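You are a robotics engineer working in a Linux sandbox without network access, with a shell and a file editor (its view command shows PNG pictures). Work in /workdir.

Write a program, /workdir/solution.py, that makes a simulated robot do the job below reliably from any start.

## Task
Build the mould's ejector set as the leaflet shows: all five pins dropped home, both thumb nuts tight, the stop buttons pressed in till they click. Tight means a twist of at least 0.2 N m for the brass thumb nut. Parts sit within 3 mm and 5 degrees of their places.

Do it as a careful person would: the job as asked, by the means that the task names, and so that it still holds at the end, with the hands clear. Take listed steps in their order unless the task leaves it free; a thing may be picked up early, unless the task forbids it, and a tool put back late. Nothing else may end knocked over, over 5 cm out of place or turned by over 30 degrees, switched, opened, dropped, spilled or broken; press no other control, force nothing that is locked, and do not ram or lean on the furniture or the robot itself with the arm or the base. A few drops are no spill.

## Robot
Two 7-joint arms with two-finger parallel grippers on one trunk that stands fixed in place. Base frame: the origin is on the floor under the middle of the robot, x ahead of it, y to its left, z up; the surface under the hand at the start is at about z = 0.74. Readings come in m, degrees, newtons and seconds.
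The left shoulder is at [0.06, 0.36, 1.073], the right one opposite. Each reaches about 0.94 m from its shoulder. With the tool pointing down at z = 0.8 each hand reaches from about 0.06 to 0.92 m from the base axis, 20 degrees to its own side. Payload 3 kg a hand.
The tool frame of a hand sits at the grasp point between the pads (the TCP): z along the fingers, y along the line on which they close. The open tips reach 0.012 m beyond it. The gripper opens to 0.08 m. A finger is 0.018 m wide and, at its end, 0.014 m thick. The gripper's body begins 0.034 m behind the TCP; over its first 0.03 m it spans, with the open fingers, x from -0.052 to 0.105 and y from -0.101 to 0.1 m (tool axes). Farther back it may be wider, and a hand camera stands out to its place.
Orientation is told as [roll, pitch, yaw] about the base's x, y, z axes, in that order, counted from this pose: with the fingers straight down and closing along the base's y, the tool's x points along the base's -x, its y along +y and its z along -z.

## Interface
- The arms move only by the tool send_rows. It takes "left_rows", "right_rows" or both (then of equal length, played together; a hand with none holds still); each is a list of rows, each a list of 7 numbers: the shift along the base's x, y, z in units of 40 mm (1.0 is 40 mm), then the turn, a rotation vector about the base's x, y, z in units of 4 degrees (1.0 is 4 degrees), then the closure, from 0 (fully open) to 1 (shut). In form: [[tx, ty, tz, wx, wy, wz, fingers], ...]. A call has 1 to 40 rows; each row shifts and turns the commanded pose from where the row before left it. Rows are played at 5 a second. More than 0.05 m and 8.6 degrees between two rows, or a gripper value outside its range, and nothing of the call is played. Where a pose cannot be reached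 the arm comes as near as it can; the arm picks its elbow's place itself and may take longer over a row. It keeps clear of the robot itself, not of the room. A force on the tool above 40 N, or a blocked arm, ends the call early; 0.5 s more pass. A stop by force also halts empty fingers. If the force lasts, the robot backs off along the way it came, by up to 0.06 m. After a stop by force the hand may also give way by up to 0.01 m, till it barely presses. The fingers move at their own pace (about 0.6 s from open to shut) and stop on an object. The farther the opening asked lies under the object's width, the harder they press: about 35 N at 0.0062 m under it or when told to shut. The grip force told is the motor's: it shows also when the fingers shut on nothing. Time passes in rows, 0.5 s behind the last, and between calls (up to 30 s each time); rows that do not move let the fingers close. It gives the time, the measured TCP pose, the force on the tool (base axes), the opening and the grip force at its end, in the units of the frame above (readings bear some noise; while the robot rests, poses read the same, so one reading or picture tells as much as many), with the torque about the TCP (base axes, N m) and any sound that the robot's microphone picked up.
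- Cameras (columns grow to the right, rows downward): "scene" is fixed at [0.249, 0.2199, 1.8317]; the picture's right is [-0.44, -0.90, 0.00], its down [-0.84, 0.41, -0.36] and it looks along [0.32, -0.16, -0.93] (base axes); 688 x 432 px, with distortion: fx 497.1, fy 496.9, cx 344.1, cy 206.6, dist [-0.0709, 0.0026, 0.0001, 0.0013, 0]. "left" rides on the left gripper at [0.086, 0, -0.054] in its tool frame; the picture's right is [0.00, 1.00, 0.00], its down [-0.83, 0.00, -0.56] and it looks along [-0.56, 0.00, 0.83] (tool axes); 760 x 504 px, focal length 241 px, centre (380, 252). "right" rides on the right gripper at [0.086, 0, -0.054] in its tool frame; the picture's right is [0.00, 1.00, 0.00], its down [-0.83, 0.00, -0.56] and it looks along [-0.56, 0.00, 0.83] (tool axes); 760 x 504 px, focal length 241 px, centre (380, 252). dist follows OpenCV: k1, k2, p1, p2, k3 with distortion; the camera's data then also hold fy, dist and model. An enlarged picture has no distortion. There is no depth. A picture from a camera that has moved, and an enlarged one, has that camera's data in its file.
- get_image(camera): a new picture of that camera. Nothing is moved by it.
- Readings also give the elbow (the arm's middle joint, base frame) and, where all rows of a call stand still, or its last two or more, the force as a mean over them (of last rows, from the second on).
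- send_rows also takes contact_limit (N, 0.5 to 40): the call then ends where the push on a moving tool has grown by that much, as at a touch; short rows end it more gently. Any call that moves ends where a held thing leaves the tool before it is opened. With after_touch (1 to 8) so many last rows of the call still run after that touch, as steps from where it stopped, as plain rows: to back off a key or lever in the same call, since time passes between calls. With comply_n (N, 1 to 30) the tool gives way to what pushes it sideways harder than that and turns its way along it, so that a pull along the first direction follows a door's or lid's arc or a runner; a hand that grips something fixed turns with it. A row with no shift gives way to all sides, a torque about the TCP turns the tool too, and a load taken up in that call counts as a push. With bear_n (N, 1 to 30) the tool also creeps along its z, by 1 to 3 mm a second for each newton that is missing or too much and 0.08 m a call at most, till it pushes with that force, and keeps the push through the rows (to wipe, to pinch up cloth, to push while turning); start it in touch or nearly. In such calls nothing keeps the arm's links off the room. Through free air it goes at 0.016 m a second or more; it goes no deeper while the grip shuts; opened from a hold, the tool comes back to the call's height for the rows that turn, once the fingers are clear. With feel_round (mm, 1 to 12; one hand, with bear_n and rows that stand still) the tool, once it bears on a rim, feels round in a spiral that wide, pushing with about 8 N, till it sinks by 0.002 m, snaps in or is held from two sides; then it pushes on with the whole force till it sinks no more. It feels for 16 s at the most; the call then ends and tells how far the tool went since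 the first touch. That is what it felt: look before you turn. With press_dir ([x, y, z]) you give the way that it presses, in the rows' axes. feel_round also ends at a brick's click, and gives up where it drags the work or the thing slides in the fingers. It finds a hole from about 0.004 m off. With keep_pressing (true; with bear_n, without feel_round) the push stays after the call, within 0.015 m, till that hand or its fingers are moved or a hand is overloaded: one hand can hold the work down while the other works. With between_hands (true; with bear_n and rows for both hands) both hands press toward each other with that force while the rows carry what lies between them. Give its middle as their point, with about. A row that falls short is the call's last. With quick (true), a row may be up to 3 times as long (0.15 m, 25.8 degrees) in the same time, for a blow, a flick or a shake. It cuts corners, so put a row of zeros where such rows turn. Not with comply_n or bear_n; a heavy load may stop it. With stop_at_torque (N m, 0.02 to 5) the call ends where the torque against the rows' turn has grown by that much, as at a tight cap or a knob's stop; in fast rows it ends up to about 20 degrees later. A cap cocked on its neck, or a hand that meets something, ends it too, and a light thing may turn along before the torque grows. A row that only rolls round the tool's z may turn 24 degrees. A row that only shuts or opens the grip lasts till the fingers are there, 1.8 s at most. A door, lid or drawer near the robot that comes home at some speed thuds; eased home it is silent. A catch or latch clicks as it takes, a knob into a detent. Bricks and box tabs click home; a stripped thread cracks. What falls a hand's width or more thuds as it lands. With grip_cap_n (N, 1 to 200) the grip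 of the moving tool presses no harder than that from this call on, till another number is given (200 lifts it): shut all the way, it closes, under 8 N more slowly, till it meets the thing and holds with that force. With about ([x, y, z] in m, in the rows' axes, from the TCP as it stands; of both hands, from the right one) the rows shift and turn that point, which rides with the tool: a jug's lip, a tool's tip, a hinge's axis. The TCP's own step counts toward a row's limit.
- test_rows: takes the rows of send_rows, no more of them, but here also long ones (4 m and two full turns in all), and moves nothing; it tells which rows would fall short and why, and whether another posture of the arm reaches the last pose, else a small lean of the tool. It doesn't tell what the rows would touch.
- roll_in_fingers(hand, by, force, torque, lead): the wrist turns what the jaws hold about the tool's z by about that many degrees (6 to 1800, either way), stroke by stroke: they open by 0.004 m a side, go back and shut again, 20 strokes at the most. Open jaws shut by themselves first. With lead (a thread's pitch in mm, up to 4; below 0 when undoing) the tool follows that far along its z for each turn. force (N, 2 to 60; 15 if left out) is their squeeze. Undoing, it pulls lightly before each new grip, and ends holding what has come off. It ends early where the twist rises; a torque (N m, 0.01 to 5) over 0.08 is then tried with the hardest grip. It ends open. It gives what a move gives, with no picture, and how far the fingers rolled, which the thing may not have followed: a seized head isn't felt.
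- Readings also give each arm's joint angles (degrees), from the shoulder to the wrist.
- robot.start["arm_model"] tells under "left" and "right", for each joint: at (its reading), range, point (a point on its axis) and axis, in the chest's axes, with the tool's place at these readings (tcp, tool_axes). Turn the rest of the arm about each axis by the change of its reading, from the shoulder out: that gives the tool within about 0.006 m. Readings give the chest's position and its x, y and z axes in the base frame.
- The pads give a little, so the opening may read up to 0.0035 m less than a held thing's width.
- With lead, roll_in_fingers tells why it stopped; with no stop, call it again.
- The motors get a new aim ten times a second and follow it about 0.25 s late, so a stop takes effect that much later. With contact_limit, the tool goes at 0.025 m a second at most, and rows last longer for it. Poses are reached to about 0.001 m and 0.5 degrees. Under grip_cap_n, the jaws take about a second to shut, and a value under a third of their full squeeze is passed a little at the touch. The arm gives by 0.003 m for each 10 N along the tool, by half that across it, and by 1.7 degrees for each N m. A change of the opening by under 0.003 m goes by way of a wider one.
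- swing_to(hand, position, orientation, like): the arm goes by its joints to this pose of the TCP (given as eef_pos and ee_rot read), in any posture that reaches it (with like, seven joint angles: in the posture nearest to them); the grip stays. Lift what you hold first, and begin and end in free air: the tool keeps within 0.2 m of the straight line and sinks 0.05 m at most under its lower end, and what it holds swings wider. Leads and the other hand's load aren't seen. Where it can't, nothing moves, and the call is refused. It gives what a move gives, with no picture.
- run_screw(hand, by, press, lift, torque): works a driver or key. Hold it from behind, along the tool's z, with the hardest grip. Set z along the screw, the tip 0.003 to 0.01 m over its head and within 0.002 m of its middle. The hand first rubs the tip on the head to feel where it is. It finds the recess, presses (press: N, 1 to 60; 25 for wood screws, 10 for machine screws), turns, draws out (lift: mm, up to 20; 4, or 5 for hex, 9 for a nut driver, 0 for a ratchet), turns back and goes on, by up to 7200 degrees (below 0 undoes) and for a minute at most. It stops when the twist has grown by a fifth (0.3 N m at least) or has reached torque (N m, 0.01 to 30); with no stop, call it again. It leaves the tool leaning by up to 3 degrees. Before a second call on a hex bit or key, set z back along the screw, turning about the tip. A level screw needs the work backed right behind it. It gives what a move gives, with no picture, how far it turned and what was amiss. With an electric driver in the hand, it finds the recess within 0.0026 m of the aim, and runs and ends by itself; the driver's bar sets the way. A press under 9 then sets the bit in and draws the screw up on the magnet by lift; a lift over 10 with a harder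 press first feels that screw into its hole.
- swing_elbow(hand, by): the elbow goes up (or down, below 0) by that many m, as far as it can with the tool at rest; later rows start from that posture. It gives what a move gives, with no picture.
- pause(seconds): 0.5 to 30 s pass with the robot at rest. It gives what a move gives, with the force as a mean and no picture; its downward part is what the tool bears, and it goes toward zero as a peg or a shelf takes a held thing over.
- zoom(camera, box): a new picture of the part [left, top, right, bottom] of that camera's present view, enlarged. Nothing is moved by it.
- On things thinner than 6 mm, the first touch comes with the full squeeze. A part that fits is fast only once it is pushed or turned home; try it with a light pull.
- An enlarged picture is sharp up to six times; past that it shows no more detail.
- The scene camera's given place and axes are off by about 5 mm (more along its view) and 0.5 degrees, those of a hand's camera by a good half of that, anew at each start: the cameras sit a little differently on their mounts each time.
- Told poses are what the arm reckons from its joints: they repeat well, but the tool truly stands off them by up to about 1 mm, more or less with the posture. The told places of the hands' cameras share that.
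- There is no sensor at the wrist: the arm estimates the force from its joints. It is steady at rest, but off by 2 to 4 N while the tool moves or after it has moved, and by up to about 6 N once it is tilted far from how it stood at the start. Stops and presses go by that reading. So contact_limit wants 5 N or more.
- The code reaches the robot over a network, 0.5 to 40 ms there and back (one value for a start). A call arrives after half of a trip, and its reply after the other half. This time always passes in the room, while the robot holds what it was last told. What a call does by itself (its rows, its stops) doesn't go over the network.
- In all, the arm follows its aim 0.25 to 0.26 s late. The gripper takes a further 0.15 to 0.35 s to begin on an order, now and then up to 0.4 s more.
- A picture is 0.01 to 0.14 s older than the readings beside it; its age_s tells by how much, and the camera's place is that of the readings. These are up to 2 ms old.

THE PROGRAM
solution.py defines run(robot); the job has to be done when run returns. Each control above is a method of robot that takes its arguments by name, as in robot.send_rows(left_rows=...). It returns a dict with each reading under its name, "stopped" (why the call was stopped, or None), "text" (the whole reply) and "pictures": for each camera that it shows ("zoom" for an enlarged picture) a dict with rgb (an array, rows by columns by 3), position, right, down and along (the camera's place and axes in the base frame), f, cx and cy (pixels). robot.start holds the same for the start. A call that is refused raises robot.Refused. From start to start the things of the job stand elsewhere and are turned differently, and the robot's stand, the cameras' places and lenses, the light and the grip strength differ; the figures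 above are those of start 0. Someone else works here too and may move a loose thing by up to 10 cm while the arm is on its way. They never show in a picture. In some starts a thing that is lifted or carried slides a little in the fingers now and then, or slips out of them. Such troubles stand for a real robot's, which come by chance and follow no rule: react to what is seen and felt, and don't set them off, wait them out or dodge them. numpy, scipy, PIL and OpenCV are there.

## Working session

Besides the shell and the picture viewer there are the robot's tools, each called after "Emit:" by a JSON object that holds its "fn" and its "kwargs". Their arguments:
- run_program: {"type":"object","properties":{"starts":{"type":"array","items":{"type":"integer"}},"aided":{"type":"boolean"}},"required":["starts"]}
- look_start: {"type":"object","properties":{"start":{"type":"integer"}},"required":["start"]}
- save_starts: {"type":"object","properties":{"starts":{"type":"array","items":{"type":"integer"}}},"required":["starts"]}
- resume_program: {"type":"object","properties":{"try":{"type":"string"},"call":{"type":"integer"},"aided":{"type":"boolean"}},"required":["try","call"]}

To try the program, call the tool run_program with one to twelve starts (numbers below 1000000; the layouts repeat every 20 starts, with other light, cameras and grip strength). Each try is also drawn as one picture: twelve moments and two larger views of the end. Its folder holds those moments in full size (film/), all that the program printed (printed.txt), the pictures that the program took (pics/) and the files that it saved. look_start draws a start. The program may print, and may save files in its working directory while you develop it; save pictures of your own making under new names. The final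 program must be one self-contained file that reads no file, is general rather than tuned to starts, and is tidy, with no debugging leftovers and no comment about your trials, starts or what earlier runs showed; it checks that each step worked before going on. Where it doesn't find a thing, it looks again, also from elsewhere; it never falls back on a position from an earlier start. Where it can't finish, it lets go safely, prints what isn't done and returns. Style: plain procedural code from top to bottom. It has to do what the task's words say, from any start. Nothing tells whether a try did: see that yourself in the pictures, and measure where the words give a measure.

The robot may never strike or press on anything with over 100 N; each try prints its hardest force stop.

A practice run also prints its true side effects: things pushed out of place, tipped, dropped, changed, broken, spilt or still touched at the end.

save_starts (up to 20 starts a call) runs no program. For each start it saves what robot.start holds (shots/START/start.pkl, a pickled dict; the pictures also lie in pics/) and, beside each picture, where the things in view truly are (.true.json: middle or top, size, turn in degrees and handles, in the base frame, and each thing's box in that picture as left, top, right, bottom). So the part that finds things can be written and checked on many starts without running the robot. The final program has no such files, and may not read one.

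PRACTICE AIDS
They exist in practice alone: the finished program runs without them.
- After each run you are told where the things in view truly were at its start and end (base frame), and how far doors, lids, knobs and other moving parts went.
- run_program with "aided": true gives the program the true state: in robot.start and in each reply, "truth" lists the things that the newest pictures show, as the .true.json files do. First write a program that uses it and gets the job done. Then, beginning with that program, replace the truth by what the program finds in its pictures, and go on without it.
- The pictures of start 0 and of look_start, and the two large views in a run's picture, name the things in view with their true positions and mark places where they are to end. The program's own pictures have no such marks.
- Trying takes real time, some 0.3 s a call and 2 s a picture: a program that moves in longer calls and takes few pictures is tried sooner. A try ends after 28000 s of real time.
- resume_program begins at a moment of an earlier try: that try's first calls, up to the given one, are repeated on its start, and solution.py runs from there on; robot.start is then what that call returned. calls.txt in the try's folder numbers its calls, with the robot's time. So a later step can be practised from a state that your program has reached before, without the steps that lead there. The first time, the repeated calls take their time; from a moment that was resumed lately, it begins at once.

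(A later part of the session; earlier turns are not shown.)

```bash
cd /workdir; cat src/d_work.py
```

```text
# ---------------------------------------------------------------- getting to know the table

def survey(everywhere=False):
    """Looks the table over from above with both hands, from further places while something is missing."""
    views = []
    stations = [("left", 520, 120), ("left", 560, 420), ("right", 440, -100), ("right", 560, -420),
                ("right", 650, -200), ("right", 380, -380), ("left", 670, 380), ("left", 380, 300), ("left", 600, 100)]
    for number, (hand, x, y) in enumerate(stations):
        if number >= 4 and not everywhere and all(len(world["things"][kind]) >= wanted(kind) for kind in COUNT):
            break
        pose = np.array([0, 0, 0, 0, 20, 0], float)
        pose[:3] = (x, y, TABLE + (480 if number < 4 else 420)) - apply(tool_of(pose), CAMERA_AT)
        world["closure"][hand] = 0.0
        head_for(hand, pose)
        views.append(look(hand))
        if number == 3 and not world["things"]["leaflet"]:
            world["things"]["leaflet"] = [find_leaflet(views)[0]]
        for kinds in (("core", "rack"), ("red", "green", "rail", "spring", "nut")):
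            for view in views if number == 3 else views[-1:] if number > 3 else []:
                notice(view, kinds)


def over(hand, point, z, yaw=None, turns=(0, 25, -25, 50, -50, 80, -80, 115, -115, 150, -150)):
    """A pose with the tool straight down over a point, at the yaw asked for or the nearest that has room."""
    yaw = pose_now(hand)[3] if yaw is None else yaw
    points, blocks = hand_points(80), obstacles()
    inward = np.array([60, 360 * SIDE[hand]]) - point[:2]
    options = [(tool_of([*(point[:2] + back * inward / np.linalg.norm(inward)), z, yaw + turn, 0, 0]), abs(turn) / 10 + back / 4)
               for back in (0, 25, 50) for turn in turns]
    cost, best = min((pose_cost(hand, tool, points, blocks) + extra, i) for i, (tool, extra) in enumerate(options))
    return pose_of(hand, options[best][0]) if cost < np.inf else None


def calibrate(hand):
    """Works out how a hand's camera truly sits, from the core plate's holes seen from several sides."""
    holes = np.array([(x, y, CORE_TOP - TABLE) for x, y in PIN_HOLES + [(0, 0)]], float)
    sightings, used = [], 0
    for turn, rise, ahead, aside in ((0, 200, 0, 90), (-85, 100, 50, -60), (10, 95, -20, -70), (95, 150, 30, 70),
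                                     (40, 150, 0, 0), (-50, 170, 20, 50), (80, 120, 0, -50)):
        core = world["things"]["core"][0]
        yaw = middle_yaw(hand, core[:3, 3]) + turn * SIDE[hand]
        pose = over(hand, apply(frame(*core[:3, 3], yaw), (ahead, aside, 0)), CORE_TOP + rise, yaw, (0, 15, -15, 30, -30))
        if used >= 4 or pose is None:
            continue
        travel(hand, pose)
        view = look(hand, around("core", core, -25))
        found = find_core(view) or find_core(look(hand))
        if not found:
            continue
        if distance(found[0][:, 3], core[:, 3]) > 20:
            sightings, used = [], 0
        core = world["things"]["core"][0] = turned_like(found[0], core)
        seen = [(view, hole, hole_pixel(view, apply(core, hole))) for hole in holes]
        seen = [sighting for sighting in seen if sighting[2] is not None]
        sightings += seen
        used += len(seen) >= 4
    if used < 3:
        raise Trouble("the %s camera could not see the core plate's holes" % hand)

    def misses(values):
        found = [0.015 * values[:3], 0.2 * values[3:6]]
        for view, hole, pixel in sightings:
            point = apply(frame(values[6], values[7], TABLE, values[8]), hole)
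            seen = project(camera_view(view["raw"], view["tool"], values[:6]), point)
            found.append((seen - pixel) * np.linalg.norm(point - view["at"]) / view["f"])
        return np.concatenate(found)

    solved = least_squares(misses, np.r_[np.zeros(6), core[:2, 3], heading(core)], loss="soft_l1", f_scale=0.2)
    world["correction"][hand] = solved.x[:6]
    world["things"]["core"] = [frame(*solved.x[6:8], TABLE, solved.x[8])]
    return solved


# ---------------------------------------------------------------- taking a part

def grasps(kind):
    """Ways to hold an upright part: (the tool's pose in the part's frame, a cost)."""
    height = HANDLING[kind]["height"]
    pitches = (0,) if kind in ("pin", "sprue", "button") else (0, 12, -12, 24, -24)
    shifts = {"green": (0, 8, -8, 16, -16), "rail": (0, 10, -10)}.get(kind, (0,))
    found = []
    for pitch, shift in itertools.product(pitches, shifts):
        lift = 12 * np.cos(np.radians(pitch)) + 9 * abs(np.sin(np.radians(pitch))) - 12
        found.append((tool_of([shift, 0, height + lift, 90 if kind == "red" else 0, pitch, 0]),
                      abs(pitch) * (0.8 if kind == "nut" else 0.4) + abs(shift) * 0.6))
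    return found


def best_turn(hand, kind, pose, grasp, opening, blocks, yaw=None):
    """Of the ways to turn a grasp round a part that looks the same so turned, the best: (cost, tool)."""
    points, options = hand_points(opening), []
    for turn in range(0, 360, 10 if kind in ROUND else 180):
        tool = pose @ frame(0, 0, 0, turn) @ grasp
        swing = 0 if yaw is None else abs(pose_of(hand, tool)[3] - yaw) / 40
        options.append((pose_cost(hand, tool, points, blocks) + swing, tool))
    return min(options, key=lambda option: option[0])


def plan_grasp(kind, pose, goal, hands=HANDS):
    """The hand and tool pose that take a part with the most room, both here and at its goal."""
    handling, best = HANDLING[kind], (np.inf, None, None)
    here, there = obstacles(but=pose), obstacles(but=pose)
    for hand in hands:
        for grasp, cost in sorted(grasps(kind), key=lambda option: option[1]):
            cost += (hand != world["busy"]) * 2 + max(-SIDE[hand] * pose[1, 3], 0) / 40
            if cost < best[0]:
                taking, tool = best_turn(hand, kind, pose, grasp, handling["wide"], here, pose_now(hand)[3])
                cost += taking
            if cost < best[0]:
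                cost += best_turn(hand, kind, goal @ frame(0, 0, handling["drop"]), grasp, handling["loose"], there)[0]
            if cost < best[0]:
                best = (cost, hand, tool)
    return best


def nearest(poses, pose, within):
    near = [other for other in poses if distance(other[:, 3], pose[:, 3]) < within]
    return min(near, key=lambda other: distance(other[:, 3], pose[:, 3])) if near else None


def forget(kind, pose):
    """Strikes a part off the list of those that lie about."""
    world["things"][kind] = [other for other in world["things"][kind] if distance(other[:, 3], pose[:, 3]) > 10]
    for rack in world["things"]["rack"] if kind in RACK_SLOTS else []:
        world["racked"][kind] = [slot for slot in world["racked"][kind] if distance(apply(rack, (*slot, 0)), pose[:, 3]) > 10]


def inspect(hand, kind, pose, yaw):
    """Looks down on a part and what stands round it; returns its pose, or None if it is not there."""
    spot = over(hand, pose[:3, 3], TABLE + 215, yaw)
    if spot is None:
        raise Mishap("no place to look at the %s from" % kind)
    travel(hand, spot)
    view = look(hand, apply(frame(*pose[:2, 3], TABLE + 30, spot[3]), corners((-150, -190, 0), (130, 190, 0))))
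    notice(view)
    if kind in RACK_SLOTS:
        rack, share = fit(view, "rack", world["things"]["rack"][0], (8, 8, 0, 3, 0, 0))
        if share < 0.4:
            return None
        world["things"]["rack"] = [rack]
        return nearest(loose(kind), pose, 25)
    seen = nearest(find(view, kind), pose, 25)
    if seen is None:
        forget(kind, pose)
        return None
    seen = fit(view, kind, seen, (5, 5, 0, 0 if kind in ROUND else 3, 0, 0))[0]
    forget(kind, seen)
    world["things"][kind].append(seen)
    return seen


def fetch(kind, goal):
    """Finds a part of this kind, takes it and lifts it; returns the hand that holds it."""
    handling = HANDLING[kind]
    if not loose(kind):
        survey()
    if not loose(kind):
        raise Trouble("no %s is to be seen" % kind)
    (_, hand, tool), pose = min(((plan_grasp(kind, pose, goal), pose) for pose in loose(kind)), key=lambda plan: plan[0][0])
    if hand is None:
        hand, tool = ("left" if pose[1, 3] > 0 else "right"), tool_of([*pose[:3, 3], 0, 0, 0])
    world["closure"][hand] = 1 - handling["wide"] / 80
    pose = inspect(hand, kind, pose, pose_of(hand, tool)[3])
    if pose is None:
        raise Mishap("the %s is not where it was" % kind)
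    _, hand, tool = plan_grasp(kind, pose, goal, [hand])
    if hand is None:
        raise Trouble("there is no room to take the %s" % kind)

    top = pose[2, 3] + (35 if kind == "red" else SIZE[kind][2])
    target = pose_of(hand, tool)
    travel(hand, raised(target, top + 30))
    view = look(hand, around(kind, pose, 10))
    closer, share = fit(view, kind, pose, (3, 3, 0, 0 if kind in ROUND else 1.5, 0, 0))
    if share < 0.3:
        raise Mishap("the %s has moved" % kind)
    if kind == "spring":
        closer = pose
    target = pose_of(hand, closer @ inverse(pose) @ tool)
    glide(hand, raised(target, top + 18))
    settle(hand, raised(target, top + 18), within=0.6)
    glide(hand, target, step=5, contact_limit=8)
    if pose_now(hand)[2] > target[2] + 2.5:
        glide(hand, raised(pose_now(hand), top + 40))
        raise Mishap("the fingers met something on the way down to the %s" % kind)
    set_opening(hand, 0)
    if not -4 < opening_now(hand) - handling["width"] < 2:
        set_opening(hand, handling["wide"])
        glide(hand, raised(pose_now(hand), top + 40))
        raise Mishap("the fingers did not close on the %s" % kind)
    forget(kind, pose)
    world["held"] = {"hand": hand, "kind": kind, "width": opening_now(hand), "grip": centred(inverse(tool_now(hand)) @ closer, kind)}
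    now = pose_now(hand)
    glide(hand, raised(now, now[2] + (48 if kind in ("pin", "sprue") else 25)), step=12)
    return hand


def centred(grip, kind):
    """A part's pose in the tool's frame once the pads have pushed it to the middle and squared it."""
    grip = grip.copy()
    grip[1, 3] = 0
    if kind not in ROUND:
        way = grip[:3, 0 if kind == "red" else 1]
        way = way * np.sign(way[1])
        grip[:3, :3] = Rotation.from_rotvec(np.cross(way, (0, 1, 0))).as_matrix() @ grip[:3, :3]
    return grip


# ---------------------------------------------------------------- putting a part in

def measure_grip(hand):
    """Sees how the part lies in the fingers now; it may have slid."""
    held, tool = world["held"], tool_now(hand)
    kind, pose = held["kind"], tool @ held["grip"]
    view = look(hand, around(kind, pose, 6))
    if kind in ("red", "green", "rail"):
        seen, share = fit(view, kind, pose, (7, 0.5, 7, 0.3, 7, 0.3), about=tool)
        if share > 0.3:
            held["grip"] = inverse(tool) @ seen
    else:
        fit(view, kind, pose, (1, 0.3, 0.3, 0, 0.3, 0), about=tool)


def guide_pose(kind):
    """The part that this kind is aimed by, and where that should be."""
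    guide = HANDLING[kind]["guide"]
    return guide, seat((0, 0, {"core": TABLE, "red": RED_TOP - 12, "green": RED_TOP}[guide]))


def aim(hand, kind, place):
    """Measures the set from where the hand is; returns the seat of the part that it holds."""
    guide, pose = guide_pose(kind)
    goal = seat(place)
    close_up = apply(goal, corners((-45, -45, 0), (45, 45, 0)) + (0, 0, pose[2, 3] + SIZE[guide][2] - goal[2, 3]))
    view = look(hand, close_up if kind in ROUND and guide != "core" else around(guide, pose, 8))
    hidden = [around(kind, tool_now(hand) @ world["held"]["grip"], 1)]
    hidden += [around(name, seat(spot), 0) for name, spot in world["built"] if spot[2] + SIZE[name][2] > pose[2, 3] + SIZE[guide][2] + 1]
    seen, share = fit(view, guide, pose, (4, 4, 1.2, 1.5, 0, 0), hidden=hidden)
    if share < 0.3:
        return goal
    return seen @ inverse(pose) @ goal


def insert(hand, kind, place):
    """Brings the held part over its seat and lowers it till it is in."""
    handling, held = HANDLING[kind], world["held"]
    lowest = seat(place) @ frame(0, 0, handling["drop"])
    tool = best_turn(hand, kind, lowest, inverse(held["grip"]), handling["loose"], obstacles(), pose_now(hand)[3])[1]
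    turn = inverse(lowest) @ tool @ held["grip"]

    def tool_at(goal, rise):
        return pose_of(hand, goal @ frame(0, 0, rise) @ turn @ inverse(held["grip"]))

    spot = tool_at(seat(place), handling["entry"] + 12)
    if kind not in ROUND:
        toward = tool[:2, 3] - seat((0, 0, 0))[:2, 3] if kind == "rail" else (200, 0) - tool[:2, 3]
        aside = (-55, 0, 0) if kind == "red" else (-30, (45 if kind == "rail" else 75) * np.sign(tool[:2, 1] @ toward), 0)
        spot = clear_of_all(hand, raised(pose_of(hand, tool_of(spot) @ frame(*aside)), spot[2] + 35))
    travel(hand, spot)
    goal = aim(hand, kind, place)
    if kind not in ROUND:
        travel(hand, tool_at(goal, handling["entry"] + 12))
    for attempt, (dx, dy) in enumerate([(0, 0), (0, 0), (0.7, 0), (-0.7, 0), (0, 0.7), (0, -0.7), (1.4, 0), (-1.4, 0)]):
        measure_grip(hand)
        if attempt == 1 and kind in ROUND:
            goal = aim(hand, kind, place)
        nudge = [*(tool_now(hand)[:2, :2] @ (dx, dy)), 0, 0, 0, 0]
        start, end = tool_at(goal, handling["entry"] + 3) + nudge, tool_at(goal, handling["drop"]) + nudge
        glide(hand, start)
        settle(hand, start, held["grip"][:3, 3])
        now = pose_now(hand)
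        glide(hand, raised(now, end[2] - (0 if kind in ("pin", "sprue") else 3)), step=4, contact_limit=8)
        short = pose_now(hand)[2] - end[2]
        print("   short", round(short, 1), bool(world["reading"]["stopped"]), world["reading"][hand + "_contact_force"])
        if short < {"button": 6, "nut": 2.5}.get(kind, 3):
            return goal
        glide(hand, raised(pose_now(hand), start[2] + 6), step=12)
    raise Trouble("the %s does not go in" % kind)


def let_go(hand, kind):
    world["held"] = None
    set_opening(hand, HANDLING[kind]["loose"])
    now = pose_now(hand)
    glide(hand, raised(now, now[2] + 40), step=12)


def sweep(hand, point):
    """The lowest and highest yaw between which the open hand can turn freely over a point."""
    points, blocks, middle = hand_points(36), obstacles(), middle_yaw(hand, point)
    yaws = middle + np.arange(-132, 133, 12)
    free = [gaps(apply(tool_of([*point, yaw, 0, 0]), points), blocks).min() > 1 for yaw in yaws]
    runs = [list(group) for is_free, group in itertools.groupby(zip(yaws, free), lambda pair: pair[1]) if is_free]
    if not runs:
        raise Trouble("there is no room to turn the nut")
    longest = max(runs, key=len)
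    return longest[0][0], longest[-1][0]


def twist_rows(angle, step, closure):
    """Rows that turn the hand about its own axis; shut on a nut, it sinks with the thread."""
    count = int(np.ceil(abs(angle) / step + 1e-6))
    return [[0, 0, (angle / 360 if closure == 1 else 0) / 40 / count, 0, 0, angle / 4 / count, closure]] * count


def resisting_twist(hand):
    """Turns the nut on in small steps; returns the greatest twist that it bore, in N m."""
    readings = []
    for opening, steps in ((36, 4), (0, 12)):
        set_opening(hand, opening)
        for _ in range(steps):
            play(hand, twist_rows(-3, 1.6, world["closure"][hand]))
            readings.append(world["reading"][hand + "_ft_torque"][2])
    print("   twist", np.array(readings))
    return max(readings[4:]) - np.mean(readings[:4])


def tighten(hand, goal):
    """Runs the nut that the hand holds on its stud down, stroke by stroke, and turns it tight."""
    world["held"] = None
    low, high = sweep(hand, apply(goal, (0, 0, 22)))
    turned, due = 0.0, False
    if abs(pose_now(hand)[4]) > 3:
        let_go(hand, "nut")
        travel(hand, np.array([*apply(goal, (0, 0, 45)), high, 0, 0]))
    elif pose_now(hand)[3] > low + 20:
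        turned = pose_now(hand)[3] - low
        play(hand, twist_rows(-turned, 12, 1), stop_at_torque=0.4)
    while turned < 2 * NUT_TURN:
        world["closure"][hand] = closure = 1 - 36 / 80
        play(hand, [[0] * 6 + [closure]] * 2 + twist_rows(high - pose_now(hand)[3], 23, closure))
        start = np.array([*apply(goal, (0, 0, 16 + max(NUT_TURN - turned, 0) / 360)), high, 0, 0])
        if abs(pose_now(hand) - start).max() > 1.2:
            glide(hand, start, step=8)
            settle(hand, start, within=0.6)
        tight = due and resisting_twist(hand) >= 0.2
        set_opening(hand, 0)
        left = pose_now(hand)[3] - low
        if tight:
            play(hand, twist_rows(-min(left, 45), 5, 1))
            return
        play(hand, twist_rows(-(left if due else min(left, NUT_TURN + 25 - turned)), 23, 1), stop_at_torque=0.4)
        turned += high - pose_now(hand)[3]
        due = turned > NUT_TURN
    raise Trouble("the nut does not come tight")


def clicked():
    return world["heard"][-1:] in (["snap"], ["click"])


def press(hand):
    """Presses on the button under the hand, harder and harder, till it clicks."""
    for force in (14, 22, 32):
        if not clicked():
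            stay(hand, 8, bear_n=force)


def build(kind, place):
    for _ in range(6):
        try:
            hand = fetch(kind, seat(place))
            world["heard"] = []
            goal = insert(hand, kind, place)
            if kind == "nut":
                tighten(hand, goal)
            if kind == "button":
                press(hand)
            let_go(hand, kind)
            world["built"].append((kind, place))
            if kind not in ("spring", "pin"):
                travel(hand, raised(pose_now(hand), CORE_TOP + 150))
                look(hand, around("red", seat((0, 0, RED_TOP)), 45))
            return
        except Mishap as mishap:
            print("Trying again:", mishap)
            if world["held"]:
                raise Trouble(mishap)
    raise Trouble("the %s could not be put in" % kind)


def start(robot):
    world.clear()
    world.update(robot=robot, reading=robot.start, held=None, busy="right", built=[], balance={}, heard=[],
                 things={kind: [] for kind in SIZE}, racked={kind: list(slots) for kind, slots in RACK_SLOTS.items()},
                 closure={hand: 0.0 for hand in HANDS}, correction={hand: np.zeros(6) for hand in HANDS})


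def run(robot):
    start(robot)
    try:
        survey()
        for hand in ("left", "right"):
            calibrate(hand)
        for kind, place in STEPS:
            build(kind, place)
    except (Trouble, Mishap) as trouble:
        print("Not done:", trouble)
    park(world["busy"])
```

```bash
cd /workdir; cat src/z_dev.py dev/mk.py dev/x_drop.py; cat dev/multi.py; ls dev runs
```

```text
# ================= development harness
import pickle as _pk, time as _time, traceback as _tb, copy as _copy
np.set_printoptions(precision=2, suppress=True, linewidth=170)
import builtins as _bi
_F = open("detail.txt", "w")
def print(*a, **k):
    _bi.print(*a, **k, file=_F, flush=True)
    t = " ".join(map(str, a))
    if not t.startswith(("    fit", "      #", "   got", "   short", "==", "survey", "calibrate", "   twist")) and t: _bi.print(("#%d " % _L["n"] + t)[:1500 if "Traceback" in t else 170])
_L = {"n": 0, "log": [], "snap": {}}
class _Robot:
    def __init__(s, r): s.r = r; s.start = r.start; s.Refused = r.Refused
    def __getattr__(s, name):
        def call(**k):
            _L["n"] += 1
            t0 = _time.time()
            out = getattr(s.r, name)(**k)
            _L.setdefault("wall", []).append((_L["n"], name, t0, _time.time(), out.get("clock")))
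            extra = [l for l in out["text"].split("\n") if not l.startswith(("left", "right", "chest", "clock")) and l.strip()]
            if name in ("send_rows", "roll_in_fingers") and extra and not (len(extra) == 1 and "contact_limit" in k and "as much as was asked" in extra[0]):
                print("      #%d" % _L["n"], name, " | ".join(extra)[:260])
            _L["log"].append(("call", _L["n"], name, {a: b for a, b in k.items() if "rows" not in a}, {a: b for a, b in out.items() if a not in ("pictures", "arm_model")}))
            return out
        return call
_develop = develop
def develop(hand, picture, tool, opening):
    v = _develop(hand, picture, tool, opening); v["n"] = _L["n"]
    _L["log"].append(("view", _L["n"], hand, {k: x for k, x in picture.items() if k != "rgb"}, tool, opening, world["correction"][hand].copy(), world["balance"][hand]))
    return v
_fit = fit
def fit(view, kind, pose, spans, about=None, hidden=()):
    t = _time.process_time(); out, share = _fit(view, kind, pose, spans, about, hidden)
    A = pose if about is None else about
    D = inverse(A) @ out @ inverse(pose) @ A
    if kind != "hole":
        print("    fit #%d %s%s" % (view["n"], kind, "" if about is None else " held"), D[:3, 3], Rotation.from_matrix(D[:3, :3]).as_euler("xyz", degrees=True), "share %.2f" % share, out[:3, 3].round(1), "%.1fs" % (_time.process_time() - t))
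    _L["log"].append(("fit", view["n"], kind, pose, spans, about, hidden, out, share))
    return out, share
_calibrate = calibrate
def calibrate(hand):
    s = _calibrate(hand); print("calibrate", hand, s.x, "rms %.2f" % np.sqrt((s.fun[6:] ** 2).mean()), len(s.fun[6:]) // 2); return s
_survey = survey
def survey(*a, **k):
    _survey(*a, **k); print("survey #%d" % _L["n"], {k: [(*p[:2, 3].round().astype(int).tolist(), round(heading(p))) for p in v] for k, v in world["things"].items() if v})
_build = build
def build(kind, place):
    _L["snap"][_L["n"]] = _copy.deepcopy({k: v for k, v in world.items() if k not in ("robot", "reading")})
    print("== %s %s  #%d t=%.0f" % (kind, place, _L["n"], world["reading"]["clock"])); return _build(kind, place)
_fetch = fetch
def fetch(*a, **k):
    h = _fetch(*a, **k); print("   got #%d" % _L["n"], h, pose_now(h).round(1), "w %.1f" % opening_now(h)); return h
_play = play
def play(hand, rows, **o):
    a = pose_now(hand) if "reading" in world else None
    try:
        return _play(hand, rows, **o)
    except Mishap as m:
        b = pose_now(hand); print("   SLIP #%d" % _L["n"], m, a.round(), b.round())
        up = raised(b, max(b[2], 1000)); up[4:] = 0; world["closure"][hand] = 0.0
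        glide(hand, raised(b, up[2]), up)
        look(hand); look(hand, np.r_[corners((a[0] - 120, a[1] - 120, 740), (a[0] + 120, a[1] + 120, 760))])
        for t in _L["log"][-2][4].get("truth", []):
            if str(m).split()[1] in t["name"] and np.hypot(1000 * t["centre"][0] - a[0], 1000 * t["centre"][1] - a[1]) < 300: print("      truth", t["name"], t["centre"], t["yaw"], t["tilt"], t["foot_top_z"])
        raise
_run = run
_RESUME = None
def run(robot):
    global start, survey, calibrate, STEPS
    if _RESUME:
        _start, _s, _c = start, survey, calibrate
        def start(r):
            _start(r); world.update(_pk.loads(_RESUME[1])); world.setdefault("heard", []); _L["n"] = _RESUME[0]
        def survey(*a, **k):
            globals()["survey"] = _s
        def calibrate(h): pass
        STEPS = [s for s in STEPS if s not in _pk.loads(_RESUME[1])["built"]]
    try:
        _run(_Robot(robot))
    except Exception:
        print(_tb.format_exc())
    finally:
        _pk.dump(_L, open("log.pkl", "wb"))
    print("calls", _L["n"], "cpu %.0f" % _time.process_time(), "built", len(world["built"]))
    print(("." * 99 + "\n") * 0, end="")
"""mk.py [final | RUN CALL]: writes solution.py from src/"""
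import glob,sys,pickle
fs=sorted(glob.glob('/workdir/src/[a-y]_*.py'))
s=''.join(open(f).read() for f in fs)
if sys.argv[1:]!=['final']:
    z=open('/workdir/src/z_dev.py').read()
    if len(sys.argv)>2:
        L=pickle.load(open(f'/workdir/runs/{sys.argv[1]}/log.pkl','rb')); n=int(sys.argv[2])
        z=z.replace('_RESUME = None','_RESUME = (%d, %r)'%(n,pickle.dumps(L['snap'][n])))
    s+=z
open('/workdir/solution.py','w').write(s)
compile(s,'solution.py','exec')

# ---- drop experiment
def _exp():
    rng = np.random.default_rng(int(abs(world["things"]["core"][0][0, 3]) * 100))
    for kind in ("rail", "spring", "nut", "button", "pin", "button", "sprue", "pin", "spring", "nut", "rail"):
        place = [p for k, p in STEPS if k == kind][0]
        try:
            hand = fetch(kind, seat(place))
        except (Mishap, Trouble) as m:
            print("no", kind, m); world["held"] = None; continue
        a = pose_now(hand); world["held"] = None
        up = rng.uniform(15, 110); side = rng.random() < 0.5
        b = raised(a, a[2] + up)
        glide(hand, b, step=20)
        if side:
            ang = rng.uniform(0, 2 * np.pi); d = 10 * np.array([np.cos(ang), np.sin(ang), 0])
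            play(hand, [[*(d / 40), 0, 0, 0, 1.0]] * 1 + [[*(d / 40), 0, 0, 0, 0.5]] * 5)
        world["closure"][hand] = 0.5; stay(hand, 5)
        heard = world["reading"]["text"].count("thud")
        c = pose_now(hand)
        try:
            travel(hand, over(hand, c[:3], TABLE + 260))
            v = look(hand, apply(frame(*c[:2], TABLE, pose_now(hand)[3]), corners((-170, -220, 0), (140, 220, 0))))
        except Exception as m:
            print("no look", m); continue
        name = {"sprue": "sprue", "pin": "ejector"}.get(kind, kind)
        T = [t for t in _L["log"][-2][4].get("truth", []) if name in t["name"]]
        T.sort(key=lambda t: (t["tilt"] < 5, np.hypot(1000 * t["centre"][0] - c[0], 1000 * t["centre"][1] - c[1])))
        seen = world.setdefault("seen", [])
        T = [t for t in T if not any(np.allclose(t["centre"], q, atol=0.002) for q in seen)]
        if not T: print("   twist drop", kind, "gone"); continue
        t = T[0]; seen.append(t["centre"]); p = 1000 * np.array(t["centre"])
        n0 = _L["n"]
        try:
            travel(hand, over(hand, p, max(p[2] + 120, 880)))
            look(hand, corners(p - (60, 60, 10), p + (60, 60, 10)) if kind != "rail" else corners(p - (110, 110, 10), p + (110, 110, 10)))
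        except Exception as m:
            print("no close look", m)
        print("   twist drop", kind, "up %.0f" % up, "side" if side else "", "moved %.0f" % distance(p, a), t["centre"], t["yaw"], t["tilt"], t["foot_top_z"], "pics", n0, _L["n"])
        _L["snap"][_L["n"]] = _copy.deepcopy({k: v for k, v in world.items() if k not in ("robot", "reading")})
STEPS0 = STEPS
def build(kind, place):
    if not world.get("did"):
        world["did"] = True; _exp()
"""multi.py cols scale RUN:n ... : pictures of several runs"""
import sys; sys.path.insert(0,'/workdir/dev')
from show import *
ims=[];names=[];Ls={}
for a in sys.argv[3:]:
    run,n=a.split(':'); n=int(n); run=run if '_' in run else run.replace('s','_start')
    if run not in Ls: Ls[run]=load(run)
    L=Ls[run]; v=getview(run,L,n); im=v['raw']['rgb'].copy()
    for e in L['log']:
        if e[0]=='fit' and e[1]==n: draw(im,v,e[2],e[3],(255,255,0)); draw(im,v,e[2],e[7],(0,255,255),1.5)
    ims.append(im); names.append(a)
mont(ims,int(sys.argv[1]),'/workdir/pics/m.png',float(sys.argv[2]),names)
dev:
ba.py
ba2.py
ba3.py
calR.pkl
calls.py
hand.py
lay.py
lib0.py
lib1.py
mk.py
mont.py
multi.py
nut.py
nut2.py
show.py
t1.py
t2.py
x_drop.py
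x_nut.py

runs:
002_start0
003_start0
004_start0
005_start0
006_start0
007_start0
008_start0
009_start0
010_start0
011_start0
012_start0
013_start0
014_start0
015_start0
016_start0
017_start0
017_start1
017_start2
017_start3
017_start4
017_start5
017_start6
017_start7
017_start8
017_start9
018_start0
019_start1
019_start2
019_start3
020_start1
021_start10
021_start11
021_start12
021_start13
021_start14
021_start15
021_start4
021_start5
021_start6
021_start7
021_start8
021_start9
022_start11
022_start12
022_start9
023_start13
023_start16
023_start17
023_start18
023_start4
023_start6
```

```bash
cd /workdir; python3 dev/mk.py; grep -n "twist drop" runs/023_start16/detail.txt runs/023_start17/detail.txt | cut -c1-200
```

```text
runs/023_start16/detail.txt:10:   twist drop rail up 67 side moved 17 [0.451, 0.568, 0.771] 119.0 0 [0.74, 0.802] pics 43 45
runs/023_start16/detail.txt:14:   twist drop spring up 28 side moved 21 [0.599, -0.348, 0.755] -56.0 0 [0.74, 0.77] pics 59 61
runs/023_start16/detail.txt:18:   twist drop nut up 51  moved 1 [0.458, -0.164, 0.747] 38.0 0 [0.74, 0.755] pics 74 76
runs/023_start16/detail.txt:24:   twist drop button up 109  moved 1 [0.61, -0.221, 0.78] -76.0 0 [0.771, 0.789] pics 88 90
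runs/023_start16/detail.txt:29:   twist drop pin up 52  moved 1 [0.657, -0.135, 0.79] -87.0 0 [0.746, 0.834] pics 102 104
runs/023_start16/detail.txt:39:   twist drop sprue up 18 side moved 122 [0.485, -0.122, 0.747] -87.0 88 [0.737, 0.756] pics 124 126
runs/023_start16/detail.txt:45:   twist drop pin up 45  moved 1 [0.655, -0.083, 0.79] -87.0 0 [0.746, 0.834] pics 138 140
runs/023_start16/detail.txt:50:   twist drop spring up 101  moved 288 [0.495, -0.078, 0.755] 112.0 0 [0.74, 0.77] pics 152 154
runs/023_start16/detail.txt:54:   twist drop nut up 53  moved 341 [0.763, -0.01, 0.747] -46.0 0 [0.74, 0.755] pics 166 168
runs/023_start16/detail.txt:59:   twist drop rail up 63 side moved 18 [0.823, 0.356, 0.771] -7.0 0 [0.74, 0.802] pics 182 184
runs/023_start17/detail.txt:9:   twist drop rail up 41 side moved 16 [0.624, 0.159, 0.771] -170.0 0 [0.74, 0.802] pics 43 45
runs/023_start17/detail.txt:13:   twist drop spring up 67  moved 26 [0.553, -0.534, 0.749] 115.0 90 [0.736, 0.763] pics 59 61
runs/023_start17/detail.txt:17:   twist drop nut up 59 side moved 25 [0.525, -0.486, 0.747] 66.0 0 [0.74, 0.755] pics 74 76
runs/023_start17/detail.txt:22:   twist drop button up 50  moved 1 [0.538, -0.351, 0.78] -104.0 0 [0.771, 0.789] pics 89 91
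runs/023_start17/detail.txt:28:   twist drop pin up 101  moved 1 [0.608, -0.279, 0.79] -89.0 0 [0.746, 0.834] pics 103 105
runs/023_start17/detail.txt:37:   twist drop sprue up 77 side moved 90 [0.487, -0.277, 0.747] 36.0 88 [0.735, 0.759] pics 125 127
runs/023_start17/detail.txt:42:   twist drop pin up 40 side moved 172 [0.517, -0.093, 0.746] -34.0 88 [0.734, 0.757] pics 140 142
runs/023_start17/detail.txt:50:   twist drop nut up 85 side moved 19 [0.534, -0.47, 0.747] 67.0 0 [0.74, 0.755] pics 159 161
runs/023_start17/detail.txt:54:   twist drop rail up 39  moved 1 [0.44, 0.362, 0.771] -113.0 0 [0.74, 0.802] pics 174 176
```

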